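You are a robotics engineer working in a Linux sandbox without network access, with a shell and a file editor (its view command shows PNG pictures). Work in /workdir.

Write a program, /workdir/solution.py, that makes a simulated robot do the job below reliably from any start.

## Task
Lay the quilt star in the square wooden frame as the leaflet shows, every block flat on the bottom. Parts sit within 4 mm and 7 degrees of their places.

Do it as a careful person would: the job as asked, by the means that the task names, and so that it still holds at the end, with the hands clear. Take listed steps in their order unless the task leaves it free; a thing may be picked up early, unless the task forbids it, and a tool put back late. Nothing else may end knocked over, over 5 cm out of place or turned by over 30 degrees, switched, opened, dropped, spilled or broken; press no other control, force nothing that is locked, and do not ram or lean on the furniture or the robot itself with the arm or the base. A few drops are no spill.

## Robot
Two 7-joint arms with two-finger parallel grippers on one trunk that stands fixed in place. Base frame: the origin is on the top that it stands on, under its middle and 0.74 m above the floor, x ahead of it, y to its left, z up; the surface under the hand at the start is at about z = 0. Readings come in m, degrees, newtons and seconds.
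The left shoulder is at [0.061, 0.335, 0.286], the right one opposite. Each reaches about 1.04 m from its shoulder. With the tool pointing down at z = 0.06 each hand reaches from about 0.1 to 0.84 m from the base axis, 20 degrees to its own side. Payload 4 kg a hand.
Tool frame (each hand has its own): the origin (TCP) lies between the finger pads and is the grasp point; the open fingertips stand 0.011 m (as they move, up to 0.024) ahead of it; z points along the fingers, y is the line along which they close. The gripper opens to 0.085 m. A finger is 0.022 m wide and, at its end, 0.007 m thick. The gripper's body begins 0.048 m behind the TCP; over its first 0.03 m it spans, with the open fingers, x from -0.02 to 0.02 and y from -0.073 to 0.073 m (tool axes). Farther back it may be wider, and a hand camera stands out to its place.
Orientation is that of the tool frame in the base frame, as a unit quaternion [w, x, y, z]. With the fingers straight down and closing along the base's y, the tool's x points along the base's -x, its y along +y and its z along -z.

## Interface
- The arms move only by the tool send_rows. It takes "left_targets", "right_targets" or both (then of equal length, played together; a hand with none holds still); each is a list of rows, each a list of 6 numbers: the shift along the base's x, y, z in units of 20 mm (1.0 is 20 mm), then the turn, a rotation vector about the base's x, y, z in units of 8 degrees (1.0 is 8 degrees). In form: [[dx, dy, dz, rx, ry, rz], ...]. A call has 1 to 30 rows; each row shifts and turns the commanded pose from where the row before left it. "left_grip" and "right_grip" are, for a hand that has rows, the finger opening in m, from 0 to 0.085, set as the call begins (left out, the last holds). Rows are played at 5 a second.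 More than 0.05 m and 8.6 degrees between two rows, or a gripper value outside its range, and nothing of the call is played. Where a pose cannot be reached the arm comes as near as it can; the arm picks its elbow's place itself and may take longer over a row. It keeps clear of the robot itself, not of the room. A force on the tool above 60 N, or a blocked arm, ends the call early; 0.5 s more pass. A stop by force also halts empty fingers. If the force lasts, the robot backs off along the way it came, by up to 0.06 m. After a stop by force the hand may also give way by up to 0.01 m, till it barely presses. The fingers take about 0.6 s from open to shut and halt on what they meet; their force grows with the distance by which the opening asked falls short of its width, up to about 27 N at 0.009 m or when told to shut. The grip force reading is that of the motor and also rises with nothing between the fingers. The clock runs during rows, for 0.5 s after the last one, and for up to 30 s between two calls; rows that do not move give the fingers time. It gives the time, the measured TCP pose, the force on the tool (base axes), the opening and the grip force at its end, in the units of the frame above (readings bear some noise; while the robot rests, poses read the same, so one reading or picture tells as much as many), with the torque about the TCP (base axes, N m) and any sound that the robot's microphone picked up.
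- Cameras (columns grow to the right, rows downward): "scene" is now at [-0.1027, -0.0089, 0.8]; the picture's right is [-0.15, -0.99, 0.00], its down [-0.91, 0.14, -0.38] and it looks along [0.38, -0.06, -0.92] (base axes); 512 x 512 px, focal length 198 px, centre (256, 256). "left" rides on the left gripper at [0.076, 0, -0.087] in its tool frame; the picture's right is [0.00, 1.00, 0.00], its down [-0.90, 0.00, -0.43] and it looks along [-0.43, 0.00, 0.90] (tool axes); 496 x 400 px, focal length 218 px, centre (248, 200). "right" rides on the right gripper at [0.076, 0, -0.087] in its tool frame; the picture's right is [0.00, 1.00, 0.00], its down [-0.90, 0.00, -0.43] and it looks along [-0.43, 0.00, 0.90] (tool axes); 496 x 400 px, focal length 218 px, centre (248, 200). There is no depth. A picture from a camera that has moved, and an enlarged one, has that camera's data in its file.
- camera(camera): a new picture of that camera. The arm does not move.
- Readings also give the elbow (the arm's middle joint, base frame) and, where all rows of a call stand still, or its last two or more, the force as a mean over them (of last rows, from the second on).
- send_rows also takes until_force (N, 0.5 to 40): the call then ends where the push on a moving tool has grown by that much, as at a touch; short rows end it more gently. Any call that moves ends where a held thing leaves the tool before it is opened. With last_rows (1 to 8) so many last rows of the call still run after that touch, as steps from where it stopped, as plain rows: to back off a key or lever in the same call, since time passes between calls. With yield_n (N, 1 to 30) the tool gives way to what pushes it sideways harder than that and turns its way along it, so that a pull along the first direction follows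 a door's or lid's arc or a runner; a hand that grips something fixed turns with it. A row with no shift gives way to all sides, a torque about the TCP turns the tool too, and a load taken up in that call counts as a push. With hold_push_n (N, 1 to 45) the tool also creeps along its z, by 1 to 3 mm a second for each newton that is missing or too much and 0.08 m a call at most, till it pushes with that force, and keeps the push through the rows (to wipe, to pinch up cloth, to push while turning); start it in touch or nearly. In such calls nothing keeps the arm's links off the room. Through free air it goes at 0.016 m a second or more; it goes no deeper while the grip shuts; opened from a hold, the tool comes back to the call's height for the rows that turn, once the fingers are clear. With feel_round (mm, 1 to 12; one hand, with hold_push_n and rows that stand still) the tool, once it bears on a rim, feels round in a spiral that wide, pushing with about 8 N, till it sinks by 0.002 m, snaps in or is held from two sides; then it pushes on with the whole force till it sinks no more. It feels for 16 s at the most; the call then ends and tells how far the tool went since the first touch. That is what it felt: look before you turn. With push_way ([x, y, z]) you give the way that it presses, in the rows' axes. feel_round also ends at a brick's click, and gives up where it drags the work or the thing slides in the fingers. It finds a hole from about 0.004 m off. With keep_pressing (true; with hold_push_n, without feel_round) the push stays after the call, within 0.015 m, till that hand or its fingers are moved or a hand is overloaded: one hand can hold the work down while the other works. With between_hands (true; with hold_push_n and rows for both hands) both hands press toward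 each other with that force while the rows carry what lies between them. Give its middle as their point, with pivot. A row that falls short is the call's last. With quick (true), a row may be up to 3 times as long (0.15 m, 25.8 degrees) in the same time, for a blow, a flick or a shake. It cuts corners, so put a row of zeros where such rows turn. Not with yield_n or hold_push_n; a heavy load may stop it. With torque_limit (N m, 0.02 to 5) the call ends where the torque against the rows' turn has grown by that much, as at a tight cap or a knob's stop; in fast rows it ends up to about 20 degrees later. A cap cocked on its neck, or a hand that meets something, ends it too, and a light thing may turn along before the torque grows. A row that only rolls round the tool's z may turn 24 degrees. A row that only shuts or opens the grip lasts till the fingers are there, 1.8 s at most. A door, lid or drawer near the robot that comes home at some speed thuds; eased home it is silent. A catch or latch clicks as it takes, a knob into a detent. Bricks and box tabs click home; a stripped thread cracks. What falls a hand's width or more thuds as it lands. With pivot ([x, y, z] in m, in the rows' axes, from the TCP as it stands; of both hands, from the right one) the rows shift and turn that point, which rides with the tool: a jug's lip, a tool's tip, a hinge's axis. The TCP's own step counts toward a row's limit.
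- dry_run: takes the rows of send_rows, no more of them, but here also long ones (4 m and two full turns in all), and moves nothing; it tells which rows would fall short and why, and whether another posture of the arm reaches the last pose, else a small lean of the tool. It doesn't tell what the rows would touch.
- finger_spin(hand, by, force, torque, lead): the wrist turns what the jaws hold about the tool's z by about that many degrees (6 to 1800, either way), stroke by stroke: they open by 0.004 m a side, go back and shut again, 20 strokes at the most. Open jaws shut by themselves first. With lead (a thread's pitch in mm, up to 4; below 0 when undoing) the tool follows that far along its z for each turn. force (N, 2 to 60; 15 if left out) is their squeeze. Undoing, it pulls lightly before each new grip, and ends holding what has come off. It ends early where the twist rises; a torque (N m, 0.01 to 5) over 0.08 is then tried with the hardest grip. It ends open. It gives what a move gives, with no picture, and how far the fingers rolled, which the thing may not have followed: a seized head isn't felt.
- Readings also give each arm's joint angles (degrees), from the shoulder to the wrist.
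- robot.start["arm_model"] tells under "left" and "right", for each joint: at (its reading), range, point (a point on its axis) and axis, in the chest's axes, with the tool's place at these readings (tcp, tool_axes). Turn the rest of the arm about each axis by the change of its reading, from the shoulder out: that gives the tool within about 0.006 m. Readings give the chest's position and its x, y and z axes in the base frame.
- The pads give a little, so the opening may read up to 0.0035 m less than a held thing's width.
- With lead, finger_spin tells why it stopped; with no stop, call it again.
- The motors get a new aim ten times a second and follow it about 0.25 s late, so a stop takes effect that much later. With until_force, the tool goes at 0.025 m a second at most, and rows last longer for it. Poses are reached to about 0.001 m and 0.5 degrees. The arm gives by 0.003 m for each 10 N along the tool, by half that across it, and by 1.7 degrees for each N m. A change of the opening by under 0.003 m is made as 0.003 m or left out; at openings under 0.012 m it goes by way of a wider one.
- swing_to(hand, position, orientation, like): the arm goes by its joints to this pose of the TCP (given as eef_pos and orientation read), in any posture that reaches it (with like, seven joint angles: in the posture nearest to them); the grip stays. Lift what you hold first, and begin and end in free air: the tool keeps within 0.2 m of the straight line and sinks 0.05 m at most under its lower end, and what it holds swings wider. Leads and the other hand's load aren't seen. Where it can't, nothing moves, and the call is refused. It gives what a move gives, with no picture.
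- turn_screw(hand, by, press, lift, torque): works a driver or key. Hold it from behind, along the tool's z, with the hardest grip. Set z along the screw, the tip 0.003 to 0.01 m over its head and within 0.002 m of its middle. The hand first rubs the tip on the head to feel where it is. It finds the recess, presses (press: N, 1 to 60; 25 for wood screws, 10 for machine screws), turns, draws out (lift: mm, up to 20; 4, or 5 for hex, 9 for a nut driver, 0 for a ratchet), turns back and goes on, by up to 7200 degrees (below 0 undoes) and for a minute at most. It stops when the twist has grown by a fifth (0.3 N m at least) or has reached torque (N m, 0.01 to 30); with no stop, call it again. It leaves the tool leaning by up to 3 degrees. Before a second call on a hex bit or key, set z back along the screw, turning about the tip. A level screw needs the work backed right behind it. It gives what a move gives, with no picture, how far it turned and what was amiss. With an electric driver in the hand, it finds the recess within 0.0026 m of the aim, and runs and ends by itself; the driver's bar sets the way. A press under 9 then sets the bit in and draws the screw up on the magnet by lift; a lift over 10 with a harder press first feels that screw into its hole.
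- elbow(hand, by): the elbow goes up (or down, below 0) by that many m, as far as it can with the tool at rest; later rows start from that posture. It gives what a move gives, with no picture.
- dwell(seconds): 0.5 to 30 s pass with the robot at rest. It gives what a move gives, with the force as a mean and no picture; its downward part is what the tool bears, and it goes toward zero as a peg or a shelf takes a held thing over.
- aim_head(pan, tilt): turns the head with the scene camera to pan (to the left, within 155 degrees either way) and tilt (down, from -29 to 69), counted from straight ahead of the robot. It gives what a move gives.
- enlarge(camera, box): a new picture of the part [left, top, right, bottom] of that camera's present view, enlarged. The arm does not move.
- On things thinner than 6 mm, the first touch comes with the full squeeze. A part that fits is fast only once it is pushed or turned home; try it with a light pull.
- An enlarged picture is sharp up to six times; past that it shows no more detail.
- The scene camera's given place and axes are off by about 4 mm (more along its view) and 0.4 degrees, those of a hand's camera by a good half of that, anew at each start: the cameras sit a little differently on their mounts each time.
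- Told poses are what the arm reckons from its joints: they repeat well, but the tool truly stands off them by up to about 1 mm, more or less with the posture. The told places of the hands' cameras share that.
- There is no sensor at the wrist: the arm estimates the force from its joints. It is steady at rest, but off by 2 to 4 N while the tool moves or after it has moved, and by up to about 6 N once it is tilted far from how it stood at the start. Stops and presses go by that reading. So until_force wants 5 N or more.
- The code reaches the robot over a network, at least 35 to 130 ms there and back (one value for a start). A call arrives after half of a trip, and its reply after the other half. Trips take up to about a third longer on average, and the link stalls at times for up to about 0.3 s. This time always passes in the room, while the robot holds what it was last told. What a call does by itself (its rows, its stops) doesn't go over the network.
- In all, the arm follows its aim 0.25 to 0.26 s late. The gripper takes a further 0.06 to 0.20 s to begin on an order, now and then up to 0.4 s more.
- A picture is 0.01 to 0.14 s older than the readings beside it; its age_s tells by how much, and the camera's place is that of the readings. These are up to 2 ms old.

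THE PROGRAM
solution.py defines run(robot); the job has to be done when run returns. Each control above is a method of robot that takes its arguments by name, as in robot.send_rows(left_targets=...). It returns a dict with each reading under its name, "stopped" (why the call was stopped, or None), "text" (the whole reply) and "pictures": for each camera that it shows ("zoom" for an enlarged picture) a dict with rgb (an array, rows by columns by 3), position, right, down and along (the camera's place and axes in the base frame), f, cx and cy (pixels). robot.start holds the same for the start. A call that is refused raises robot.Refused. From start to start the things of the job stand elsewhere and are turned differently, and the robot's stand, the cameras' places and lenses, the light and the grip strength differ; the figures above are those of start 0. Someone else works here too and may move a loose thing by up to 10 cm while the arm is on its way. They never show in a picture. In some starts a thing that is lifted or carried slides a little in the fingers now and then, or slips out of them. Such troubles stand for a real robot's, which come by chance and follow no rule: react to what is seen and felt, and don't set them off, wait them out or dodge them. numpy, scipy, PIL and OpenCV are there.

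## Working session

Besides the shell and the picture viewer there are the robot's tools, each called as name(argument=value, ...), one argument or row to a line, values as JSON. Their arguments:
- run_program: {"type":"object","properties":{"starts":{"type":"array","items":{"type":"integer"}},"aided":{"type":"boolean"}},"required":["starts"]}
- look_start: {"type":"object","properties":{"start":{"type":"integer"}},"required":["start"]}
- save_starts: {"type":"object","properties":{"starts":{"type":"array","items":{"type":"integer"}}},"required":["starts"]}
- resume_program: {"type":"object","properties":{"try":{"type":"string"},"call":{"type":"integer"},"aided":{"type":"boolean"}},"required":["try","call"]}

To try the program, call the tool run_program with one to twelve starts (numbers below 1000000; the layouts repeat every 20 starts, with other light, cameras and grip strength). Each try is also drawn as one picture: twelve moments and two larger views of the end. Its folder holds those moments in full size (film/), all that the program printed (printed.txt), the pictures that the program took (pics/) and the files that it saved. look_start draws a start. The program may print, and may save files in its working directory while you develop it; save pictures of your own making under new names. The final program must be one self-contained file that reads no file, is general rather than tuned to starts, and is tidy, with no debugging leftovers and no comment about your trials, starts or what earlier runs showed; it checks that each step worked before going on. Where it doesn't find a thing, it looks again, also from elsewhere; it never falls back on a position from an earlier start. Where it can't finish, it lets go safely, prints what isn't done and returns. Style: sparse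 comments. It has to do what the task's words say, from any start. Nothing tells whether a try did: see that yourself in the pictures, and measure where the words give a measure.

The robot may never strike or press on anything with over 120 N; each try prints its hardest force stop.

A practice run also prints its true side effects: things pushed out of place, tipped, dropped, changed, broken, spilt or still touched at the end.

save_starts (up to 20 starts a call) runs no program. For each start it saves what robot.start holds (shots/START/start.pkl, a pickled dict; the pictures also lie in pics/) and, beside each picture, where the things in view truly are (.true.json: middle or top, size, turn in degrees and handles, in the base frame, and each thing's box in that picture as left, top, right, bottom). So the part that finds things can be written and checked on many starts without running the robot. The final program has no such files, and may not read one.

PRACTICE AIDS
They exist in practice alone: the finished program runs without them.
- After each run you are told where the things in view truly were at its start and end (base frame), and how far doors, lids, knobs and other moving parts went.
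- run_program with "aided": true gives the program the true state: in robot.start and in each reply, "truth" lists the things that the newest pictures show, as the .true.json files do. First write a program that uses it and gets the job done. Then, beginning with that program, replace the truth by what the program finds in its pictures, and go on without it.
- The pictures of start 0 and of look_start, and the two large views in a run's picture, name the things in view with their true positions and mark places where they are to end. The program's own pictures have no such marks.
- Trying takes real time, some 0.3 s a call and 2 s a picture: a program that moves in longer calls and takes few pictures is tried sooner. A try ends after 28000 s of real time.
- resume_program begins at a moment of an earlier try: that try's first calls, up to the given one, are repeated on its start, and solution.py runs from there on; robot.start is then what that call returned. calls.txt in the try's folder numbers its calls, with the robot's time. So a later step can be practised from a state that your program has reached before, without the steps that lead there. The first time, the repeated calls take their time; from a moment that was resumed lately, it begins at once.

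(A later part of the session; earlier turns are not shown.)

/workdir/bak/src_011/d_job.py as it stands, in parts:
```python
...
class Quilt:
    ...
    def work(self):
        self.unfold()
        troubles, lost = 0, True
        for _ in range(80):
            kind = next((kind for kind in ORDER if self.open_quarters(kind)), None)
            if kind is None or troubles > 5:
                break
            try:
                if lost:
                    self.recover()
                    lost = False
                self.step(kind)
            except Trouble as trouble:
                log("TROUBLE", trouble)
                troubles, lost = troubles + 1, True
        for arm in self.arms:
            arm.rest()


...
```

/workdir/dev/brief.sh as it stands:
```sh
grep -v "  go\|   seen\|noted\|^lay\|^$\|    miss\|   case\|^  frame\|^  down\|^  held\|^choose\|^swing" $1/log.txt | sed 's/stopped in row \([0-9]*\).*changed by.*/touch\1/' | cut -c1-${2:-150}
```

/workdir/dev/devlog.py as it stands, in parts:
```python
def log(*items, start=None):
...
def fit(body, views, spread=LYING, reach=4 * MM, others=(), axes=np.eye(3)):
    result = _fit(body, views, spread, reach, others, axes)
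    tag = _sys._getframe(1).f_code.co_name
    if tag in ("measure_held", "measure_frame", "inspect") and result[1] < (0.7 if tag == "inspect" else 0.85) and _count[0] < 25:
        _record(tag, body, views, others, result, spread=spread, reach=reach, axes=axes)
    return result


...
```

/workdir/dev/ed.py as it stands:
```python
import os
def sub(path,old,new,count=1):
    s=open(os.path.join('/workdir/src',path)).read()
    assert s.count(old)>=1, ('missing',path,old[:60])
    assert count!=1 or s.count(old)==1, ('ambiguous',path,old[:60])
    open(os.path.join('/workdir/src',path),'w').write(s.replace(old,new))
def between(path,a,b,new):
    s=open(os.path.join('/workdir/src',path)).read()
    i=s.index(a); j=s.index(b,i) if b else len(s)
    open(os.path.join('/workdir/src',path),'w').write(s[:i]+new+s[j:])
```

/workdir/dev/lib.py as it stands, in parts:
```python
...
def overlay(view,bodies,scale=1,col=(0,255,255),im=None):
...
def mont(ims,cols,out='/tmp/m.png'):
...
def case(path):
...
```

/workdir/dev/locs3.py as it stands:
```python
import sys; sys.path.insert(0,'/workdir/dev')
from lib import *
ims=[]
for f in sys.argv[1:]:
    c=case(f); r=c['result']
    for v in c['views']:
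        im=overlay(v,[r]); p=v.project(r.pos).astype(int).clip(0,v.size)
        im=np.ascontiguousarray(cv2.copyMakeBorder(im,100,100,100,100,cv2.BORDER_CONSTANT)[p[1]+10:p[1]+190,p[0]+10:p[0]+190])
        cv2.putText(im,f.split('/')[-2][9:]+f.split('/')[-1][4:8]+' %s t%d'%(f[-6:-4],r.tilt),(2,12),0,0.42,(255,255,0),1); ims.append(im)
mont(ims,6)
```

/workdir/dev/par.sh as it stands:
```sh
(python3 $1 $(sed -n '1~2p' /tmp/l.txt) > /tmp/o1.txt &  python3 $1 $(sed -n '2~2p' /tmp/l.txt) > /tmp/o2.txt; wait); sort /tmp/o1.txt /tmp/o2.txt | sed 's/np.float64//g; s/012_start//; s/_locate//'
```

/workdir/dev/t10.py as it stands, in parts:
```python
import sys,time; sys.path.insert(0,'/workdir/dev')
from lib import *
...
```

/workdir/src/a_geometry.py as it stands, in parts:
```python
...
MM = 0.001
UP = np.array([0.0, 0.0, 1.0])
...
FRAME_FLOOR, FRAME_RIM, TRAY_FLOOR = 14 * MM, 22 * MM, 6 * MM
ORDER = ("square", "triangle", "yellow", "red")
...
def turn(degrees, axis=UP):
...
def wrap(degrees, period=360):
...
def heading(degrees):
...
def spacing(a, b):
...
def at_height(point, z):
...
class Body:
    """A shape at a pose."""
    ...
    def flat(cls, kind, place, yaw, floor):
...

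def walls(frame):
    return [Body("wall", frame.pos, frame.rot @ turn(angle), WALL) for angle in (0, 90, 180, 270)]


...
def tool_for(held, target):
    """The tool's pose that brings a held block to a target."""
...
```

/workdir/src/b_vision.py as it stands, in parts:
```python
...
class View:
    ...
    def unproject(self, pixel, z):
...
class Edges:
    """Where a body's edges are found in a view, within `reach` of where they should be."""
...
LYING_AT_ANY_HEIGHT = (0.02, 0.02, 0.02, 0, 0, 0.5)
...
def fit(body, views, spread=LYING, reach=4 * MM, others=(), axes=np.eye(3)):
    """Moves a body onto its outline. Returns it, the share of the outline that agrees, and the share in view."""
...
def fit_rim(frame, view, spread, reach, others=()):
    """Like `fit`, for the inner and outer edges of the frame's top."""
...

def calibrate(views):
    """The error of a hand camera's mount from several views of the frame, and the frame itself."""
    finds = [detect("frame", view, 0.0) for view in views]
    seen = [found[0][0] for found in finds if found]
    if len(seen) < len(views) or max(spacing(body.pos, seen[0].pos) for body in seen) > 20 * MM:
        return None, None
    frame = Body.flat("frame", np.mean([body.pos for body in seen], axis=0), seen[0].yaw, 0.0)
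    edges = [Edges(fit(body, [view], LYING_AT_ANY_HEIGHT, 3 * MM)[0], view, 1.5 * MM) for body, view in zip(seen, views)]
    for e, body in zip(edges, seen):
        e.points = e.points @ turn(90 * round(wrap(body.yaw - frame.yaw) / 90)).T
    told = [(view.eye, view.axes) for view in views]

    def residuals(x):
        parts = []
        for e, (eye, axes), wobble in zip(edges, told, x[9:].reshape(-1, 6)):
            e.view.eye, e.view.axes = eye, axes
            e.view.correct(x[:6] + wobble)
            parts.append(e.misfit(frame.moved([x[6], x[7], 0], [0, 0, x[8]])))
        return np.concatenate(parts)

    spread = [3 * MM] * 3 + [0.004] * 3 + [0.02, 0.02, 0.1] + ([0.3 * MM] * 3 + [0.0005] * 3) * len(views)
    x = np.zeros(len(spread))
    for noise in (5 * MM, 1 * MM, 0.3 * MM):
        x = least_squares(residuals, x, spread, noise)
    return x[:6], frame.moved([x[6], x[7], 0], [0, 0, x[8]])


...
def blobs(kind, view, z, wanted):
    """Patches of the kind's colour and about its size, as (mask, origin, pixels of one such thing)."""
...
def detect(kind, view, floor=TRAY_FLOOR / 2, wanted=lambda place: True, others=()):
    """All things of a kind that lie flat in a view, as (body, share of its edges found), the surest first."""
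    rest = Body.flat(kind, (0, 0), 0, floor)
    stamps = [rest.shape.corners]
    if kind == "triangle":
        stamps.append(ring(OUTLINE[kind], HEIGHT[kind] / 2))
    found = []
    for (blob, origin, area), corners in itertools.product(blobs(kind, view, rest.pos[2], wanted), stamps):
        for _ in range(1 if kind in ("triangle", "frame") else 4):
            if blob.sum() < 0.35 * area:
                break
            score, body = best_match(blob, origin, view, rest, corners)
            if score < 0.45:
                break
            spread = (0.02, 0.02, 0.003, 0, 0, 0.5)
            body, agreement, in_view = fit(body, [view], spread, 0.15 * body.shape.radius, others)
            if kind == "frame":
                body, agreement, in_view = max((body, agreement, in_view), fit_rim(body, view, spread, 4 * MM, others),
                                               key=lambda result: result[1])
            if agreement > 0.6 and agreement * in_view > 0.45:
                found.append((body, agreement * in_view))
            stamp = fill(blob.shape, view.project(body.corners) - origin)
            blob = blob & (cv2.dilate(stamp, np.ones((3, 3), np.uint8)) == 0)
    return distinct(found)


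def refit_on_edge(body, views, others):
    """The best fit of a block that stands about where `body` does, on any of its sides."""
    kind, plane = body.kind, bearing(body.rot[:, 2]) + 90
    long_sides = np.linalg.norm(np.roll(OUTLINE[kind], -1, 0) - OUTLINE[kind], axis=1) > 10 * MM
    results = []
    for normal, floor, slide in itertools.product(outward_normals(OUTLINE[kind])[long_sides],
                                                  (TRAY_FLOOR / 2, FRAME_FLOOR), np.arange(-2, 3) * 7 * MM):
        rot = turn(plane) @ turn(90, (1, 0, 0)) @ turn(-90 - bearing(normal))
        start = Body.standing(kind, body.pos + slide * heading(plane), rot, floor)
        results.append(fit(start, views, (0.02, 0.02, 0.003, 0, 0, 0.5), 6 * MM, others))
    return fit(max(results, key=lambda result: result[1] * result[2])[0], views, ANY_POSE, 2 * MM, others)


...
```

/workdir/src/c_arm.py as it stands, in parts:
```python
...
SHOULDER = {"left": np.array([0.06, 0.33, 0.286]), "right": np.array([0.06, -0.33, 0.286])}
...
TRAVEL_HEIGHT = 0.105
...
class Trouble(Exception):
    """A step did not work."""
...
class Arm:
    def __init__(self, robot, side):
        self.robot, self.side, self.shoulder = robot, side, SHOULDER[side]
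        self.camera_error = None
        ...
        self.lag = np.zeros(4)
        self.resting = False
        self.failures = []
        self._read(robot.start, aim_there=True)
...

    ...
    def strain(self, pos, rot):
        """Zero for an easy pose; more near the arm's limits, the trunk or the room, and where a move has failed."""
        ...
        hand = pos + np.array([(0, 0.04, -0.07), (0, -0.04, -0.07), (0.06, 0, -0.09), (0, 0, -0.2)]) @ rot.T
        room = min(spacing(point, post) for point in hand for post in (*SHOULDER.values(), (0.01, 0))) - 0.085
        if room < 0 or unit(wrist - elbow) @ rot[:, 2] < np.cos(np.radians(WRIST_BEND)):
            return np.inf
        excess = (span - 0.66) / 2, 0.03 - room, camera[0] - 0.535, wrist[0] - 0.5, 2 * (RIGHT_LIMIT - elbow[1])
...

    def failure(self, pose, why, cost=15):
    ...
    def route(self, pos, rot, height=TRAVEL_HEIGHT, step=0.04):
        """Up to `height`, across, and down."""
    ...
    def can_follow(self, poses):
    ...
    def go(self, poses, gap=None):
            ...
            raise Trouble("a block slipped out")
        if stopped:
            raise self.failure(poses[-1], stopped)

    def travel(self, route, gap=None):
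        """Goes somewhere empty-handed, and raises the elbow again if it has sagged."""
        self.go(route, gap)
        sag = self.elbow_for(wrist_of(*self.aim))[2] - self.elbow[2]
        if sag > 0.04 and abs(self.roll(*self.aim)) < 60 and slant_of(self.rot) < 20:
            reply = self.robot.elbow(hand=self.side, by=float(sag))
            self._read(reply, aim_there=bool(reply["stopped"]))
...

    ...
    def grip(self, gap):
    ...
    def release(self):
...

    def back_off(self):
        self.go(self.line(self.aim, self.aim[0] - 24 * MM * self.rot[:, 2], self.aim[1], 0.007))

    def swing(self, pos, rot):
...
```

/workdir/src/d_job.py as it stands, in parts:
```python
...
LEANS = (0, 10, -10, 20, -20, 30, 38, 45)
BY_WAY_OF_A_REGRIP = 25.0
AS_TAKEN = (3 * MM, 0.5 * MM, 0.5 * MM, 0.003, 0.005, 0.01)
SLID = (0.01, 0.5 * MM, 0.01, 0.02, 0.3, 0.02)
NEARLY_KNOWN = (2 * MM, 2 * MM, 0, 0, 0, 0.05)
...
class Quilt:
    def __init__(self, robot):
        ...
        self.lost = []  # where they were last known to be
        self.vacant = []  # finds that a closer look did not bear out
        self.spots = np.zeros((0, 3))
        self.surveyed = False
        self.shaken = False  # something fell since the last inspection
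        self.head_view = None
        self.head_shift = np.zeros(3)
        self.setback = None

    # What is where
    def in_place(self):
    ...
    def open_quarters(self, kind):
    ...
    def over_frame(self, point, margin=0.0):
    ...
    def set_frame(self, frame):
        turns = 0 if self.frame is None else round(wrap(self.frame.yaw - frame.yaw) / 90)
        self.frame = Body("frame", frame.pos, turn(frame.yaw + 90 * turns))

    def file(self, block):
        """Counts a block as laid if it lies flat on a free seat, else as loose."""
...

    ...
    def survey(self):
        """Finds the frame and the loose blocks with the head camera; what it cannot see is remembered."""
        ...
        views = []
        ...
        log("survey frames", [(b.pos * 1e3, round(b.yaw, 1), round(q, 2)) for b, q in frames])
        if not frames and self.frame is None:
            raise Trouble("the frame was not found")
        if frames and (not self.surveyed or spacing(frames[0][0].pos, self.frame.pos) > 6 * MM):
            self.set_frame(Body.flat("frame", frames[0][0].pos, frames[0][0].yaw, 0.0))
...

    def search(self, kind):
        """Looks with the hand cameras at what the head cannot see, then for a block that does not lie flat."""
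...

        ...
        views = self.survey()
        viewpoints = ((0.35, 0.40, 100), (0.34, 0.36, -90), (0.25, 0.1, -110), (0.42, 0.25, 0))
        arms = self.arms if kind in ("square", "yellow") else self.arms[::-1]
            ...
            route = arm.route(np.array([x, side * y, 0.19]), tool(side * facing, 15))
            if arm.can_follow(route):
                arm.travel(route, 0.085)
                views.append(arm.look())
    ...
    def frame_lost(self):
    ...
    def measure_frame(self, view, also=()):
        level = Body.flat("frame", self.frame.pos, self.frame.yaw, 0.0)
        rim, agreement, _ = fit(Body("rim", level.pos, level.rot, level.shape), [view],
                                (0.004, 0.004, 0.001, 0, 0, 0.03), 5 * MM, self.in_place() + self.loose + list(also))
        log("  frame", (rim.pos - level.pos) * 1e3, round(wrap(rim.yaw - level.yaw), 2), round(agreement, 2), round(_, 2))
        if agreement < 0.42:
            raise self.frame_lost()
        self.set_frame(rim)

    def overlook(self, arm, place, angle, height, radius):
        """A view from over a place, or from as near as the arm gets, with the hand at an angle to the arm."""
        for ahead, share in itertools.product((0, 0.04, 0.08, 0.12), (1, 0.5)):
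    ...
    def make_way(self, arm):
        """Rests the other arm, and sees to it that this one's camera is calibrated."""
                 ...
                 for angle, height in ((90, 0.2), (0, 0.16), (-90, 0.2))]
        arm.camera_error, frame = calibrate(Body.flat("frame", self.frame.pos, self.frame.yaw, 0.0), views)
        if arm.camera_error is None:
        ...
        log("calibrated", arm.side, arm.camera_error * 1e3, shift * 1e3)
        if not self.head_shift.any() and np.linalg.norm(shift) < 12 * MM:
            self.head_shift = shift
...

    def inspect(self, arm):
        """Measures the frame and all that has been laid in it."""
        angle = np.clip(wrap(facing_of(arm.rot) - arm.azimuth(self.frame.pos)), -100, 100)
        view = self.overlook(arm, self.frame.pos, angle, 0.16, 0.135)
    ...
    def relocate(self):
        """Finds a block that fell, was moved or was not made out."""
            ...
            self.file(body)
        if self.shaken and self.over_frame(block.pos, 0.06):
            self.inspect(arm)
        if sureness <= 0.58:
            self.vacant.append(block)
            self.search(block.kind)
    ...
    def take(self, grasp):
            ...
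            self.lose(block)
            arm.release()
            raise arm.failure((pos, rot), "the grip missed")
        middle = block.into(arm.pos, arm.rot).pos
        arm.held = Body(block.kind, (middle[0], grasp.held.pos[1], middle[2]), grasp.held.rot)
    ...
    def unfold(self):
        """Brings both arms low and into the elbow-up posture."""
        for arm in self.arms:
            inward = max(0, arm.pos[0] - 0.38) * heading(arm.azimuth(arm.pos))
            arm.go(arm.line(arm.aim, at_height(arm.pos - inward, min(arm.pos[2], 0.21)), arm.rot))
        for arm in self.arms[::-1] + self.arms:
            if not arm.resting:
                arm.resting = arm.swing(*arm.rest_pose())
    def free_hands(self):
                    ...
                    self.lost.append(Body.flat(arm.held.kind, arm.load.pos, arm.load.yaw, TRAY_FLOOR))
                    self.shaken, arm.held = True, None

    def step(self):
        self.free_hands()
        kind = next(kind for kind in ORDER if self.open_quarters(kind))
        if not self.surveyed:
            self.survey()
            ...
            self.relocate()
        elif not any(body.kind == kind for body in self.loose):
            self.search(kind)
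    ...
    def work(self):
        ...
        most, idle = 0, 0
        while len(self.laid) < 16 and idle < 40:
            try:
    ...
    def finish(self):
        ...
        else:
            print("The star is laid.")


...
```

```bash
cd /workdir && cat > /tmp/e7.py <<'E'
import sys; sys.path.insert(0,'/workdir/dev')
from ed import *
G,V,A,J='a_geometry.py','b_vision.py','c_arm.py','d_job.py'
between(V,'''    finds = [detect("frame", view, 0.0) for view in views]''','''    told = [''','''    seen = [(body, view) for view in views for body, _ in detect("frame", view, 0.0)[:1]]
    if len(seen) < 2 or max(spacing(body.pos, seen[0][0].pos) for body, _ in seen) > 20 * MM:
        return None, None
    frame = Body.flat("frame", np.mean([body.pos for body, _ in seen], axis=0), seen[0][0].yaw, 0.0)
    edges = [Edges(fit(like(body, frame), [view], LYING_AT_ANY_HEIGHT, 3 * MM)[0], view, 1.5 * MM)
             for body, view in seen]
''')
sub(V,'told = [(view.eye, view.axes) for view in views]','told = [(e.view.eye, e.view.axes) for e in edges]')
sub(V,'[0.0005] * 3) * len(views)','[0.0005] * 3) * len(edges)')
sub(V,'''key=lambda result: result[1])
            if agreement > 0.6 and agreement * in_view > 0.45:''','''key=lambda result: result[1] * result[2])
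            if agreement > 0.6 and agreement * in_view > (0.56 if kind == "frame" else 0.45):''')
sub(G,'''def walls(frame):''','''def like(frame, other):
    """The frame with its quarters counted as in another sight of it."""
    return Body("frame", frame.pos, turn(other.yaw + wrap(frame.yaw - other.yaw, 90)))


def walls(frame):''')
between(J,'''        turns = 0 if self.frame is None''','''    def file(''','''        self.frame = like(frame, self.frame or frame)

''')
sub(J,'''        if not frames and self.frame is None:
            raise Trouble("the frame was not found")
''','''        if not frames and not self.surveyed:
            frames = self.seek_frame()
''')
sub(J,'''    def search(self, kind):''','''    def seek_frame(self):
        for angle, y in itertools.product((0, 90), (0.0, 0.15, -0.15)):
            view = self.overlook(self.arms[0], np.array([0.35, y, 0.0]), angle, 0.21, 0.4)
            frames = detect("frame", view, 0.0)
            if frames:
                return frames
        raise Trouble("the frame was not found")

    def search(self, kind):''')
between(J,'''        level = Body.flat("frame", self.frame.pos, self.frame.yaw, 0.0)
        rim''','''    def overlook(''','''        level = Body.flat("frame", self.frame.pos, self.frame.yaw, 0.0)
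        others = self.in_place() + self.loose + list(also)
        frame, agreement, _ = fit_rim(level, view, (0.004, 0.004, 0.001, 0, 0, 0.03), 5 * MM, others)
        log("  frame", (frame.pos - level.pos) * 1e3, round(wrap(frame.yaw - level.yaw), 2), round(agreement, 2), round(_, 2))
        rivals = detect("frame", view, 0.0, others=others)[:1] if agreement < 0.75 else []
        if agreement < 0.35 or any(spacing(rival.pos, frame.pos) > 5 * MM for rival, _ in rivals):
            raise self.frame_lost()
        self.set_frame(frame)

''')
sub(J,'calibrate(Body.flat("frame", self.frame.pos, self.frame.yaw, 0.0), views)','calibrate(views)')
sub(J,'np.linalg.norm(shift) < 12 * MM','np.linalg.norm(shift) < 22 * MM')
sub(J,'''        self.shaken = False  # something fell since the last inspection
''','''        self.inspected = True
''')
sub(J,'''    def inspect(self, arm):
        """Measures the frame and all that has been laid in it."""
''','''    def inspect(self):
        """Measures the frame and all that has been laid in it."""
        arm = min(self.arms, key=lambda arm: arm.resting)
        self.make_way(arm)
''')
sub(J,'''        self.shaken = False
        for key''','''        self.inspected = True
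        for key''')
sub(J,'''        if self.shaken and self.over_frame(block.pos, 0.06):
            self.inspect(arm)
        if sureness <= 0.58:
''','''        else:
''')
sub(J,'''                arm.release()
                self.inspect(arm)
                return''','''                self.inspected = False
                arm.release()
                return''')
sub(J,'''                    self.shaken, arm.held = True, None''','''                    self.inspected, arm.held = not self.laid, None''')
between(J,'''        kind = next(kind for kind in ORDER if self.open_quarters(kind))
        if not self.surveyed:''','''        elif not any(body.kind == kind''','''        kind = next((kind for kind in ORDER if self.open_quarters(kind)), None)
        if not self.surveyed:
            self.survey()
        elif self.lost:
            self.relocate()
        elif not self.inspected:
            self.inspect()
''')
sub(J,'while len(self.laid) < 16 and idle < 40:','while (len(self.laid) < 16 or not self.inspected) and idle < 50:')
sub(J,'''        else:
            print("The star is laid.")''','''        else:
            print("The star is laid." if self.inspected else "The star is laid, but the last look at it failed.")''')

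# the arm
sub(A,'''        room = min(spacing(point, post) for point in hand for post in (*SHOULDER.values(), (0.01, 0))) - 0.085
        if room < 0 or''','''        room = min(spacing(point, post) for point in hand for post in (*SHOULDER.values(), (0.01, 0))) - 0.085
        room = min(room, *((spacing(wrist, shoulder) - 0.14) / 3 for shoulder in SHOULDER.values()))
        if room < 0 or''')
sub(A,'''        self.go(route, gap)
        sag =''','''        self.go(route, gap)
        if np.linalg.norm(self.pos - self.aim[0]) > 3 * MM:
            self.aim = (self.pos, self.aim[1])
        sag =''')
sub(A,'''    def back_off(self):
        self.go(self.line(self.aim, self.aim[0] - 24 * MM * self.rot[:, 2], self.aim[1], 0.007))
''','''    def way_back(self, pos, rot):
        return self.line((pos, rot), pos - 24 * MM * rot[:, 2], rot, 0.007)

    def back_off(self):
        self.go(self.way_back(*self.aim))

    def get_clear(self):
        """Finds a way up from where the arm came to a halt."""
        for shift in [0] + [0.06 * heading(angle) for angle in range(0, 360, 45)]:
            line = self.line(self.aim, at_height(self.aim[0] + shift, max(self.aim[0][2], 0.12)), self.aim[1], 0.015)
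            if self.can_follow(line):
                self.halted = False
                return self.go(line)
''')
sub(A,'''        if stopped:
            raise self.failure(poses[-1], stopped)''','''        if stopped:
            self.halted = True
            raise self.failure(poses[-1], stopped)''')
sub(A,'''        self.resting = False
        self.failures''','''        self.resting = self.halted = False
        self.failures''')
sub(J,'''            if arm.can_follow(route):
                log("aside"''','''            pos, rot = tool_for(arm.held, target)
            way_out = arm.way_back(pos - TRAY_FLOOR * UP, rot)
            if arm.can_follow(route + way_out + [(at_height(way_out[-1][0], TRAVEL_HEIGHT), rot)]):
                log("aside"''')
sub(J,'''        for arm in self.arms:
            if arm.held is not None:
                arm.grip(0.0)''','''        for arm in self.arms:
            if arm.halted:
                arm.get_clear()
            if arm.held is not None:
                arm.grip(0.0)''')
E
python3 /tmp/e7.py; sed -i 's/^    if tag in ("measure_held", "measure_frame", "inspect")/    if tag in ("measure_held", "inspect")/' dev/devlog.py; python3 dev/build.py dev/drops.py; ls -d runs/014_* > /tmp/l.txt; bash dev/par.sh dev/t10.py; sed -n '/    def can_follow/,/    def follow/p' src/c_arm.py; sed -n '/    def step(self)/,/    def finish/p' src/d_job.py
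```

```text
1718 lines
014_start11 [[-3.0, 6.0, 0.87]] [0.93 0.88 0.86] ([0.7, 1.6, 3.7, -4.4, 0.3, 0.1], [0.2, 0.4], 0.3) [0.7 1.6 3.7 -4.4 0.4 0.1]
014_start12 [[-0.0, 2.0, 0.75]] [0.92 0.93 0.94] ([1.6, -1.8, -0.5, -4.0, 0.9, 0.2], [-0.5, 0.1], -0.2) [1.6 -1.7 -0.5 -3.9 0.9 0.2]
014_start13 [[7.0, -6.0, 0.91]] [0.89 0.9  0.9 ] ([1.6, 0.5, -2.4, 2.2, 1.3, 0.4], [-0.4, -1.3], 0.2) [1.6 0.5 -2.4 2.3 1.2 0.4]
014_start14 [[-3.0, 14.0, 0.86]] [0.96 0.88 0.85] ([-1.3, -2.2, -2.1, -0.6, -1.4, -0.6], [0.3, 0.1], -0.2) [-1.6 -1.9 -2.3 -0.1 -0.3 -0.0]
014_start15 [[-5.0, -2.0, 0.89]] [0.93 0.93 0.92] ([3.0, -2.7, -0.5, 1.0, 1.1, 0.3], [0.3, 0.2], 0.2) [3.0 -2.7 -0.5 1.0 1.2 0.3]
014_start16 [[2.0, -1.0, 0.86]] [0.93 0.87 0.89] ([-0.6, -2.2, -1.6, -3.4, -2.5, -1.2], [-0.4, 0.2], -0.2) [-0.4 -2.3 -1.5 -3.7 -2.9 -1.4]
    def can_follow(self, poses):
        every = len(poses) // 30 + 1
        rows = self._rows(poses[(len(poses) - 1) % every::every])
        text = self.robot.dry_run(**{self.side + "_targets": rows})["text"]
        if "fall short" in text:
            self.failures.append((*poses[-1], 30))
            log("dry", self.side, poses[-1][0] * 1e3, round(facing_of(poses[-1][1])), round(slant_of(poses[-1][1])), text[:150])
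        return "fall short" not in text

    def follow(self, poses, gap=None, **options):
    def step(self):
        self.free_hands()
        kind = next((kind for kind in ORDER if self.open_quarters(kind)), None)
        if not self.surveyed:
            self.survey()
        elif self.lost:
            self.relocate()
        elif not self.inspected:
            self.inspect()
        elif not any(body.kind == kind for body in self.loose):
            self.search(kind)
        else:
            block, grasp, quarter = self.choose(kind)
            if grasp is None:
                self.regrip(block)
            elif self.within_reach(grasp) and self.take(grasp):
                self.lay(grasp.arm, quarter)

    def work(self):
        self.unfold()
        most, idle = 0, 0
        while (len(self.laid) < 16 or not self.inspected) and idle < 50:
            try:
                self.step()
            except (Trouble, self.robot.Refused) as trouble:
                log("TROUBLE", trouble)
                self.setback = trouble
            most, idle = max(most, len(self.laid)), 0 if len(self.laid) > most else idle + 1

    def finish(self):
```

```bash
cd /workdir && cat > /tmp/e8.py <<'E'
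import sys; sys.path.insert(0,'/workdir/dev')
from ed import *
G,V,A,J='a_geometry.py','b_vision.py','c_arm.py','d_job.py'
sub(J,'''        self.surveyed = False
        return Trouble(''','''        self.surveyed, self.inspected = False, not self.laid
        return Trouble(''')
sub(J,'(0.34, 0.36, -90)','(0.34, 0.36, -60)')
sub(J,'''            if arm.can_follow(route):
                arm.travel(route, 0.085)''','''            if arm.strain(*route[-1]) < 8 and arm.can_follow(route):
                arm.travel(route, 0.085)''')
sub(J,'''            self.vacant = []
            raise''','''            self.vacant = []
            self.patience -= PATIENCE // 5
            raise''')
sub(J,'''        self.setback = None
''','''        self.patience, self.setback = PATIENCE, None
''')
sub(J,'''BY_WAY_OF_A_REGRIP = 25.0
''','''BY_WAY_OF_A_REGRIP = 25.0
PATIENCE = 60  # steps without a further block laid
''')
sub(J,'''        most, idle = 0, 0
        while (len(self.laid) < 16 or not self.inspected) and idle < 50:
''','''        most = 0
        while (len(self.laid) < 16 or not self.inspected) and self.patience > 0:
''')
sub(J,'''            most, idle = max(most, len(self.laid)), 0 if len(self.laid) > most else idle + 1
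''','''            self.patience = PATIENCE if len(self.laid) > most else self.patience - 1
            most = max(most, len(self.laid))
''')
E
python3 /tmp/e8.py; python3 dev/build.py dev/drops.py; cat > dev/sum.sh <<'E'
for d in "$@"; do echo ${d#runs/} drops $(grep -c DROP $d/log.txt) slips $(grep -c "left the tool" $d/log.txt) aside $(grep -c "^aside" $d/log.txt) reloc $(grep -c "^relocate" $d/log.txt) dry $(grep -c "^dry" $d/log.txt) $(grep TROUBLE $d/log.txt | grep -v "test drop\|slipped" | cut -c9-70 | sort | uniq -c | tr -s ' ' | tr '\n' ';'); done
E
```

```text
1721 lines
```

run_program(
  starts=[11,14,16,17,18,19],
)

```text
start 11: the program ran to its end; ended at 2671 s after 1260 calls; force stops 0; side effects: none; picture: runs/015_start11/film.png
truly, at the start (base frame, m): square wooden frame middle [0.408, 0.002, 0.011], turned -90.0 degrees; square block middle [0.176, 0.367, 0.009], turned 142.0 degrees; square block middle [0.337, 0.366, 0.015], turned -93.0 degrees; square block middle [0.413, 0.366, 0.015], turned -89.0 degrees; square block middle [0.489, 0.366, 0.015], turned -92.0 degrees; triangle block middle [0.227, -0.345, 0.015], turned 36.0 degrees; triangle block middle [0.288, -0.286, 0.015], turned 89.0 degrees; triangle block middle [0.367, -0.29, 0.015], turned -63.0 degrees; triangle block middle [0.459, -0.319, 0.015], turned -92.0 degrees; yellow diamond block middle [0.244, 0.344, 0.019], turned -80.0 degrees; yellow diamond block middle [0.337, 0.253, 0.019], turned -93.0 degrees; yellow diamond block middle [0.416, 0.226, 0.019], turned 141.0 degrees; yellow diamond block middle [0.489, 0.253, 0.019], turned -92.0 degrees; red diamond block middle [0.231, -0.203, 0.023], turned -88.0 degrees; red diamond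 block middle [0.311, -0.182, 0.023], turned 96.0 degrees; red diamond block middle [0.383, -0.203, 0.023], turned -89.0 degrees
truly, at the end (base frame, m): square wooden frame middle [0.409, 0.014, 0.011], turned -91.0 degrees; square block middle [0.354, 0.071, 0.023], turned 179.0 degrees; square block middle [0.466, 0.068, 0.023], turned 178.0 degrees; square block middle [0.464, -0.043, 0.023], turned 179.0 degrees; square block middle [0.353, -0.038, 0.023], turned -92.0 degrees; triangle block middle [0.227, -0.345, 0.015], turned 36.0 degrees; triangle block middle [0.41, 0.077, 0.023], turned 179.0 degrees; triangle block middle [0.414, -0.103, 0.011], turned -43.0 degrees; triangle block middle [0.346, 0.015, 0.023], turned -91.0 degrees; yellow diamond block middle [0.244, 0.344, 0.019], turned -80.0 degrees; yellow diamond block middle [0.337, 0.253, 0.019], turned -93.0 degrees; yellow diamond block middle [0.416, 0.226, 0.019], turned 141.0 degrees; yellow diamond block middle [0.489, 0.253, 0.019], turned -92.0 degrees; red diamond block middle [0.231, -0.203, 0.023], turned -88.0 degrees; red diamond block middle [0.311, -0.182, 0.023], turned 96.0 degrees; red diamond block middle [0.383, -0.203, 0.023], turned -89.0 degrees
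Not done. Blocks not in their places: 2 triangle, 4 yellow, 4 red. Last setback: the fingers met something.

start 14: the program ran to its end; ended at 2117 s after 1271 calls; force stops 0; side effects: none; picture: runs/015_start14/film.png
truly, at the start (base frame, m): square wooden frame middle [0.363, -0.014, 0.011], turned -83.0 degrees; square block middle [0.226, 0.235, 0.015], turned -65.0 degrees; square block middle [0.287, 0.316, 0.015], turned -93.0 degrees; square block middle [0.363, 0.316, 0.015], turned -89.0 degrees; square block middle [0.439, 0.316, 0.015], turned -92.0 degrees; triangle block middle [0.21, -0.362, 0.015], turned -85.0 degrees; triangle block middle [0.286, -0.358, 0.015], turned -90.0 degrees; triangle block middle [0.362, -0.353, 0.015], turned -86.0 degrees; triangle block middle [0.427, -0.351, 0.015], turned 11.0 degrees; yellow diamond block middle [0.135, 0.13, 0.013], turned -45.0 degrees; yellow diamond block middle [0.293, 0.174, 0.019], turned 0.0 degrees; yellow diamond block middle [0.363, 0.203, 0.019], turned -89.0 degrees; yellow diamond block middle [0.446, 0.187, 0.019], turned 68.0 degrees; red diamond block middle [0.204, -0.245, 0.023], turned -85.0 degrees; red diamond block middle [0.279, -0.241, 0.023], turned -90.0 degrees; red diamond block middle [0.355, -0.237, 0.023], turned -86.0 degrees
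truly, at the end (base frame, m): square wooden frame middle [0.359, -0.013, 0.011], turned -83.0 degrees; square block middle [0.31, -0.075, 0.023], turned 7.0 degrees; square block middle [0.297, 0.033, 0.023], turned 7.0 degrees; square block middle [0.408, 0.05, 0.023], turned 97.0 degrees; square block middle [0.421, -0.061, 0.023], turned -173.0 degrees; triangle block middle [0.328, 0.202, 0.022], turned -19.0 degrees; triangle block middle [0.297, -0.02, 0.023], turned -84.0 degrees; triangle block middle [0.421, -0.005, 0.023], turned 97.0 degrees; triangle block middle [0.365, -0.076, 0.023], turned 7.0 degrees; yellow diamond block middle [0.182, -0.086, 0.013], turned 11.0 degrees; yellow diamond block middle [0.322, -0.035, 0.027], turned 27.0 degrees; yellow diamond block middle [0.193, 0.012, 0.013], turned -61.0 degrees; yellow diamond block middle [0.379, -0.051, 0.027], turned 122.0 degrees; red diamond block middle [0.204, -0.245, 0.023], turned -85.0 degrees; red diamond block middle [0.279, -0.241, 0.023], turned -90.0 degrees; red diamond block middle [0.374, 0.183, 0.023], turned -104.0 degrees
Not done. Blocks not in their places: 1 triangle, 2 yellow, 4 red. Last setback: a triangle block was not found.

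start 16: the program ran to its end; ended at 1710 s after 1105 calls; force stops 0; side effects: none; picture: runs/015_start16/film.png
truly, at the start (base frame, m): square wooden frame middle [0.405, 0.039, 0.011], turned 11.0 degrees; square block middle [0.168, 0.355, 0.009], turned 10.0 degrees; square block middle [0.324, 0.343, 0.015], turned 39.0 degrees; square block middle [0.413, 0.366, 0.015], turned -89.0 degrees; square block middle [0.481, 0.378, 0.015], turned -56.0 degrees; triangle block middle [0.257, -0.32, 0.015], turned -123.0 degrees; triangle block middle [0.339, -0.308, 0.015], turned -107.0 degrees; triangle block middle [0.404, -0.298, 0.015], turned -89.0 degrees; triangle block middle [0.472, -0.315, 0.015], turned 144.0 degrees; yellow diamond block middle [0.252, 0.319, 0.019], turned -74.0 degrees; yellow diamond block middle [0.324, 0.208, 0.019], turned -171.0 degrees; yellow diamond block middle [0.413, 0.253, 0.019], turned -89.0 degrees; yellow diamond block middle [0.489, 0.253, 0.019], turned -92.0 degrees; red diamond block middle [0.252, -0.181, 0.023], turned -88.0 degrees; red diamond block middle [0.328, -0.181, 0.023], turned -93.0 degrees; red diamond block middle [0.383, -0.21, 0.023], turned 93.0 degrees
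truly, at the end (base frame, m): square wooden frame middle [0.404, 0.038, 0.011], turned 11.0 degrees; square block middle [0.339, 0.083, 0.023], turned 10.0 degrees; square block middle [0.36, -0.027, 0.023], turned -80.0 degrees; square block middle [0.449, 0.104, 0.023], turned -79.0 degrees; square block middle [0.47, -0.007, 0.023], turned -79.0 degrees; triangle block middle [0.417, -0.023, 0.023], turned 11.0 degrees; triangle block middle [0.392, 0.1, 0.023], turned -169.0 degrees; triangle block middle [0.466, 0.05, 0.023], turned -79.0 degrees; triangle block middle [0.343, 0.027, 0.023], turned -79.0 degrees; yellow diamond block middle [0.441, 0.062, 0.027], turned -147.0 degrees; yellow diamond block middle [0.368, 0.014, 0.027], turned -147.0 degrees; yellow diamond block middle [0.38, 0.075, 0.027], turned -57.0 degrees; yellow diamond block middle [0.429, 0.002, 0.027], turned -57.0 degrees; red diamond block middle [0.413, 0.079, 0.031], turned -101.0 degrees; red diamond block middle [0.446, 0.029, 0.031], turned 168.0 degrees; red diamond block middle [0.364, 0.047, 0.031], turned -11.0 degrees
The star is laid.

start 17: the program ran to its end; ended at 1323 s after 872 calls; force stops 1, the hardest at 60 N; side effects: none; picture: runs/015_start17/film.png
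truly, at the start (base frame, m): square wooden frame middle [0.389, 0.077, 0.011], turned 180.0 degrees; square block middle [0.129, 0.232, 0.009], turned -172.0 degrees; square block middle [0.337, 0.416, 0.015], turned -93.0 degrees; square block middle [0.413, 0.416, 0.015], turned -89.0 degrees; square block middle [0.489, 0.416, 0.015], turned -92.0 degrees; triangle block middle [0.23, -0.256, 0.015], turned -97.0 degrees; triangle block middle [0.304, -0.268, 0.015], turned -102.0 degrees; triangle block middle [0.381, -0.317, 0.015], turned -127.0 degrees; triangle block middle [0.454, -0.293, 0.015], turned -101.0 degrees; yellow diamond block middle [0.261, 0.303, 0.019], turned -88.0 degrees; yellow diamond block middle [0.337, 0.303, 0.019], turned -93.0 degrees; yellow diamond block middle [0.414, 0.325, 0.019], turned -115.0 degrees; yellow diamond block middle [0.489, 0.303, 0.019], turned -92.0 degrees; red diamond block middle [0.235, -0.147, 0.023], turned 70.0 degrees; red diamond block middle [0.324, -0.153, 0.023], turned -102.0 degrees; red diamond block middle [0.399, -0.166, 0.023], turned -98.0 degrees
truly, at the end (base frame, m): square wooden frame middle [0.389, 0.079, 0.011], turned -180.0 degrees; square block middle [0.333, 0.135, 0.023], turned -90.0 degrees; square block middle [0.445, 0.023, 0.023], turned -180.0 degrees; square block middle [0.445, 0.135, 0.023], turned -90.0 degrees; square block middle [0.333, 0.022, 0.023], turned 90.0 degrees; triangle block middle [0.389, 0.016, 0.023], turned -180.0 degrees; triangle block middle [0.326, 0.079, 0.023], turned -90.0 degrees; triangle block middle [0.389, 0.142, 0.023], turned -180.0 degrees; triangle block middle [0.452, 0.078, 0.023], turned 90.0 degrees; yellow diamond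 block middle [0.349, 0.063, 0.027], turned -157.0 degrees; yellow diamond block middle [0.372, 0.119, 0.027], turned -67.0 degrees; yellow diamond block middle [0.429, 0.095, 0.027], turned -157.0 degrees; yellow diamond block middle [0.405, 0.038, 0.027], turned 113.0 degrees; red diamond block middle [0.349, 0.095, 0.031], turned 158.0 degrees; red diamond block middle [0.406, 0.118, 0.031], turned -112.0 degrees; red diamond block middle [0.428, 0.062, 0.031], turned 158.0 degrees
The star is laid.

start 18: the program ran to its end; ended at 1757 s after 1243 calls; force stops 0; side effects: none; picture: runs/015_start18/film.png
truly, at the start (base frame, m): square wooden frame middle [0.309, 0.008, 0.011], turned -87.0 degrees; square block middle [0.153, 0.179, 0.009], turned 166.0 degrees; square block middle [0.337, 0.366, 0.015], turned -93.0 degrees; square block middle [0.413, 0.366, 0.015], turned -89.0 degrees; square block middle [0.489, 0.366, 0.015], turned -92.0 degrees; triangle block middle [0.22, -0.324, 0.015], turned -93.0 degrees; triangle block middle [0.293, -0.304, 0.015], turned -70.0 degrees; triangle block middle [0.371, -0.337, 0.015], turned -94.0 degrees; triangle block middle [0.447, -0.344, 0.015], turned -97.0 degrees; yellow diamond block middle [0.192, 0.29, 0.013], turned -133.0 degrees; yellow diamond block middle [0.337, 0.253, 0.019], turned -93.0 degrees; yellow diamond block middle [0.41, 0.234, 0.019], turned -86.0 degrees; yellow diamond block middle [0.489, 0.253, 0.019], turned -92.0 degrees; red diamond block middle [0.231, -0.207, 0.023], turned -93.0 degrees; red diamond block middle [0.306, -0.214, 0.023], turned -98.0 degrees; red diamond block middle [0.379, -0.248, 0.023], turned -53.0 degrees
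truly, at the end (base frame, m): square wooden frame middle [0.307, 0.008, 0.011], turned -87.0 degrees; square block middle [0.255, -0.05, 0.023], turned 93.0 degrees; square block middle [0.248, 0.062, 0.023], turned 93.0 degrees; square block middle [0.366, -0.045, 0.023], turned -177.0 degrees; square block middle [0.36, 0.067, 0.023], turned 93.0 degrees; triangle block middle [0.244, 0.005, 0.023], turned -87.0 degrees; triangle block middle [0.312, -0.054, 0.023], turned 3.0 degrees; triangle block middle [0.37, 0.012, 0.023], turned 93.0 degrees; triangle block middle [0.304, 0.071, 0.023], turned -177.0 degrees; yellow diamond block middle [0.289, 0.047, 0.027], turned 115.0 degrees; yellow diamond block middle [0.347, 0.027, 0.027], turned -154.0 degrees; yellow diamond block middle [0.27, -0.01, 0.027], turned 25.0 degrees; yellow diamond block middle [0.326, -0.03, 0.027], turned -65.0 degrees; red diamond block middle [0.294, -0.033, 0.031], turned -109.0 degrees; red diamond block middle [0.268, 0.022, 0.031], turned -19.0 degrees; red diamond block middle [0.348, -0.005, 0.031], turned -19.0 degrees
The star is laid.

start 19: the program ran to its end; ended at 1308 s after 974 calls; force stops 0; side effects: none; picture: runs/015_start19/film.png
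truly, at the start (base frame, m): square wooden frame middle [0.328, 0.044, 0.011], turned -175.0 degrees; square block middle [0.261, 0.416, 0.015], turned -88.0 degrees; square block middle [0.337, 0.416, 0.015], turned -93.0 degrees; square block middle [0.413, 0.416, 0.015], turned -89.0 degrees; square block middle [0.489, 0.416, 0.015], turned -92.0 degrees; triangle block middle [0.252, -0.306, 0.015], turned -88.0 degrees; triangle block middle [0.328, -0.306, 0.015], turned -93.0 degrees; triangle block middle [0.404, -0.306, 0.015], turned -89.0 degrees; triangle block middle [0.466, -0.316, 0.015], turned -128.0 degrees; yellow diamond block middle [0.167, 0.3, 0.013], turned 51.0 degrees; yellow diamond block middle [0.337, 0.303, 0.019], turned -93.0 degrees; yellow diamond block middle [0.413, 0.303, 0.019], turned -89.0 degrees; yellow diamond block middle [0.489, 0.303, 0.019], turned -92.0 degrees; red diamond block middle [0.252, -0.189, 0.023], turned -88.0 degrees; red diamond block middle [0.328, -0.189, 0.023], turned -93.0 degrees; red diamond block middle [0.404, -0.189, 0.023], turned -89.0 degrees
truly, at the end (base frame, m): square wooden frame middle [0.329, 0.044, 0.011], turned -175.0 degrees; square block middle [0.269, 0.095, 0.023], turned 95.0 degrees; square block middle [0.38, 0.105, 0.023], turned -85.0 degrees; square block middle [0.39, -0.007, 0.023], turned -175.0 degrees; square block middle [0.278, -0.017, 0.023], turned 95.0 degrees; triangle block middle [0.324, 0.107, 0.023], turned -175.0 degrees; triangle block middle [0.335, -0.019, 0.023], turned 5.0 degrees; triangle block middle [0.392, 0.05, 0.023], turned -85.0 degrees; triangle block middle [0.266, 0.039, 0.023], turned -85.0 degrees; yellow diamond block middle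 [0.291, 0.024, 0.027], turned 27.0 degrees; yellow diamond block middle [0.35, 0.006, 0.027], turned -62.0 degrees; yellow diamond block middle [0.31, 0.082, 0.027], turned -62.0 degrees; yellow diamond block middle [0.368, 0.064, 0.027], turned -152.0 degrees; red diamond block middle [0.371, 0.031, 0.031], turned 163.0 degrees; red diamond block middle [0.343, 0.084, 0.031], turned -108.0 degrees; red diamond block middle [0.317, 0.004, 0.031], turned -108.0 degrees
The star is laid.
```

```bash
cd /workdir && bash dev/sum.sh runs/015_*; grep -n -B7 -A3 "above 60\|force on the tool was\|overload" runs/015_start17/log.txt | cut -c1-170 | head -14; grep -o "hand): [a-z ]*" runs/015_start17/log.txt | sort | uniq -c; n=$(grep -n "met something" runs/015_start11/log.txt | head -1 | cut -d: -f1); sed -n "$((n-22)),$((n+130))p" runs/015_start11/log.txt > /tmp/log.txt; bash dev/brief.sh /tmp 125 | grep -v "survey\|   locate\|^TROUBLE\|  loose" | head -36
```

```text
015_start11 drops 11 slips 1 aside 8 reloc 45 dry 1 2 a block does not go in; 1 the arm fell short; 28 the fingers met something; 2 the frame is not where it was;
015_start14 drops 13 slips 6 aside 16 reloc 34 dry 3 2 a triangle block was not found; 2 the block sits too badly in the fingers;
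015_start16 drops 13 slips 0 aside 9 reloc 24 dry 2 1 the fingers met something;
015_start17 drops 9 slips 0 aside 5 reloc 18 dry 0 1 the grip missed;
015_start18 drops 17 slips 0 aside 10 reloc 32 dry 0
015_start19 drops 10 slips 0 aside 6 reloc 19 dry 0 1 the fingers met something; 1 the frame is not where it was;
      8 hand): the force on the tool changed by as much as  
     10 hand): the force on the tool changed by as much as w 
      1 hand): the force on the tool passed its limit at 
take left [415.8 -102.4 10.4] -46 slant 11 cost 42.7 open 0.03582
  check [-2.7 -1.4 0.0] 0.3 0.95 1
FAIL left [414.9 -99.1 33.5] -45 the fingers met something
relocate triangle [413.1 -103.7 10.4] [413.9 -103.5 11.8] 14 0.91
take right [413.9 -103.5 11.8] 91 slant 14 cost 35.8 open 0.05364
  check [1.8 3.1 0.0] -0.8 0.98 0.51
FAIL right [405.4 -89.0 33.9] 90 the fingers met something
relocate triangle [415.7 -100.4 11.8] [416.0 -101.9 11.1] 9 0.87
take left [416.0 -101.9 11.1] -45 slant 18 cost 43.4 open 0.03882
  check [-2.2 -1.7 0.0] -0.1 0.99 1
FAIL left [412.2 -98.2 34.0] -45 the fingers met something
relocate triangle [413.8 -103.6 11.1] [414.1 -103.4 12.6] 12 0.88
take left [414.1 -103.4 12.6] -89 slant 12 cost 36 open 0.05364
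  check [-0.3 -0.2 0.0] 0.3 0.99 1
FAIL left [402.8 -93.0 34.7] -89 the fingers met something
relocate triangle [413.8 -103.6 12.6] [414.4 -103.5 12.5] 14 0.86
take right [414.4 -103.5 12.5] -89 slant 14 cost 38.2 open 0.05364
  check [1.8 1.2 0.0] 0 0.99 1
FAIL right [404.9 -91.0 34.2] -89 the fingers met something
relocate triangle [416.2 -102.2 12.5] [415.9 -102.3 11.0] 14 0.93
```

```bash
cd /workdir && grep -B5 -A2 "passed its limit" runs/015_start17/log.txt | cut -c1-170; n=$(grep -n "not found" runs/015_start14/log.txt | head -1 | cut -d: -f1); head -$((n+1)) runs/015_start14/log.txt > /tmp/log.txt; bash dev/brief.sh /tmp 135 | grep -v "survey\|  check\|   locate\|places" | tail -34; n=$(grep -n "does not go in" runs/015_start11/log.txt | head -1 | cut -d: -f1); head -$((n+1)) runs/015_start11/log.txt | grep "  down\|^lay\|  frame\|  held\|seen\|TROUBLE" | tail -18 | cut -c1-110; python3 dev/locs3.py $(ls runs/015_start11/*locate* | tail -2)
```

```text
take right [387.8 141.8 25.5] 0 slant 0 cost 0 open 0.04182
  go r 448.1 aim [387.8 141.8 84.2] err [-1.0 -1.7 -0.5] [0.2 0.1 -0.1] F (-0.6,0.5,1.4) gap 0.0415 j7 -45.6 el [21.0 -5.4 56.6]  
  check [0.5 0.2 0.0] 0.1 0.98 1
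  go r 449.6 aim [388.2 142.0 64.2] err [-1.2 -1.5 -1.3] [0.2 0.1 -0.1] F (0.2,-0.6,1.5) gap 0.0415 j7 -45.3 el [21.5 -4.7 55.7]  
  go r 451 aim [389.2 143.2 52.2] err [-0.8 -1.6 -1.1] [0.2 0.1 -0.1] F (-0.2,0.2,1.9) gap 0.0415 j7 -45.1 el [21.8 -4.3 55.0]  
  go r 452 aim [389.2 143.2 52.2] err [0.7 -2.3 1.7] [-0.3 -0.3 -0.4] F (-0.9,-0.8,4.8) gap 0.0319 j7 -45.8 el [21.6 -4.2 55.0] stopped in row 1 (right hand): the force o
lay triangle 1 (((0,0),20),((-2.5,-0),10),((0,0),3))
  go r 453.9 aim [389.1 141.3 75.8] err [0.1 0.0 -0.4] [0.3 0.2 0.2] F (0.3,-1.1,0.6) gap 0.0316 j7 -45.2 el [21.4 -5.2 56.2]  
TROUBLE test drop
  neighbour red [1.6 0.1 4.0] 0.99 1
relocate triangle [314.7 114.3 14.5] [281.8 168.7 22.8] 89 0.83
relocate triangle [281.8 168.7 22.8] [281.4 168.4 21.3] 90 0.84
  loose triangle [281.4 168.4 21.3] 62 tilt 90 foot 5.3
  weak (square,1) 0.67 0.72
  loose yellow [337.3 18.1 26.4] -61 tilt 0 foot 13.9
relocate yellow [337.3 18.1 26.4] [337.3 18.0 26.0] 0 0.98
  loose yellow [337.4 18.0 26.5] -61 tilt 0 foot 14
take left [337.4 18.0 26.5] -38 slant 0 cost 0.7 open 0.04183
aside [194.0 12.0 18.5] -61 tilt 0
take right [281.4 168.4 21.3] 62 slant 0 cost 0.7 open 0.027
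aside [266.0 240.0 21.6] 153 tilt 34
  elbow r 0.07 [21.3 -7.1 58.0] [-2.1 -1.1 -0.8]
relocate triangle [267.7 240.4 21.3] [264.0 232.8 14.6] 1 0.93
  loose triangle [264.0 232.9 14.5] 153 tilt 0 foot 6
take right [264.0 232.9 14.5] -27 slant 0 cost 0.4 open 0.04182
DROP triangle [325.3 100.7 90.4]
TROUBLE test drop
relocate triangle [325.4 100.6 14.5] [291.9 162.9 22.6] 89 0.79
  neighbour red [1.4 -0.0 4.5] 1 1
relocate triangle [291.9 162.9 22.6] [291.8 163.4 23.0] 89 0.87
  loose triangle [291.8 163.4 23.0] -161 tilt 89 foot 6.8
take left [291.8 163.4 23.0] 19 slant 1 cost 0.8 open 0.027
aside [338.0 264.0 21.7] 139 tilt 34
  neighbour red [1.3 -0.3 3.4] 0.99 1
relocate triangle [338.4 264.3 24.2] [335.9 262.3 15.1] 6 0.89
  loose triangle [335.9 262.3 15.1] 138 tilt 6 foot 4.2
take left [335.9 262.3 15.1] -42 slant 6 cost 0.6 open 0.04182
DROP triangle [344.3 156.3 92.2]
TROUBLE test drop
  neighbour red [0.0 0.9 -0.5] 1 1
relocate triangle [344.3 157.4 14.5] [426.4 114.0 19.0] 89 0.39
TROUBLE a triangle block was not found
  frame [-0.4 -0.2 0.3] -0.04 1 0.78
   seen (square,0) [-0.2 -0.9] -0.6
   seen (square,3) [-2.7 0.1] 0.1
   seen (square,2) [-0.3 -0.2] -0.1
lay square 1 (((-2.5,-2.5),10),((0,0),3))
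  held [-0.1 1.1 -0.4] [0.0 0.0 0.0] 1
  frame [0.0 2.5 -0.1] 0.24 0.41 0.53
  down [-2.3 -2.0 8.5] 0.32 True
  held [0.2 -0.2 -0.8] [0.0 -0.1 -0.1] 1
  frame [0.3 -0.0 -0.1] -0.12 0.44 0.52
  down [-1.8 -3.1 9.2] 0.09 True
  held [0.3 0.2 0.3] [0.0 0.1 -0.0] 1
  frame [-0.1 0.1 -0.3] -0.14 0.48 0.52
  down [-2.8 -1.8 9.0] -0.05 True
  held [-0.3 0.0 0.0] [0.0 0.0 0.0] 1
  frame [-0.0 -0.5 -0.0] -0.11 0.48 0.52
  down [-2.4 -3.8 8.6] 0.02 True
TROUBLE a block does not go in
```

View /tmp/m.png

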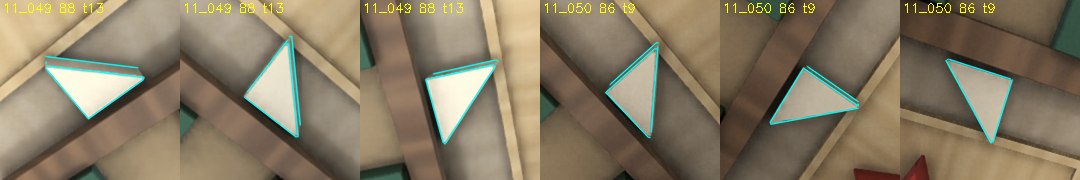

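```bash
cd /workdir && grep -B2 "relocate triangle \[344.3 157.4" runs/015_start14/log.txt | cut -c1-160; f=$(grep -B1 "relocate triangle \[344.3 157.4" runs/015_start14/log.txt | head -1 | awk '{print $2}'); cp runs/015_start14/$f /tmp/c14.pkl; python3 - <<'E'
import sys; sys.path.insert(0,'/workdir/dev')
from lib import *
c=case('/tmp/c14.pkl')
ims=[]
for v in c['views']:
    im=overlay(v,[o for o in c['others'] if o.kind!='wall'])
    print([( (v.unproject(o+np.array(b.shape[::-1])/2,0.015)*1e3).round()[:2].tolist(), round(b.sum()/a,1)) for b,o,a in blobs('triangle',v,0.015,lambda p: spacing(p,(0.328,0.202))<0.04)])
    ims.append(im)
mont(ims,3)
E
```

```text
   locate triangle 39.5 s (([426.4 114.0 19.0],89,0.39),([457.1 117.9 36.6],13,0.33),([262.5 90.6 14.2],90,0.24))
   case case_036_locate_triangle_39.pkl
relocate triangle [344.3 157.4 14.5] [426.4 114.0 19.0] 89 0.39
[([318.0, 211.0], np.float64(0.4))]
[]
[([314.0, 208.0], np.float64(0.4))]
```

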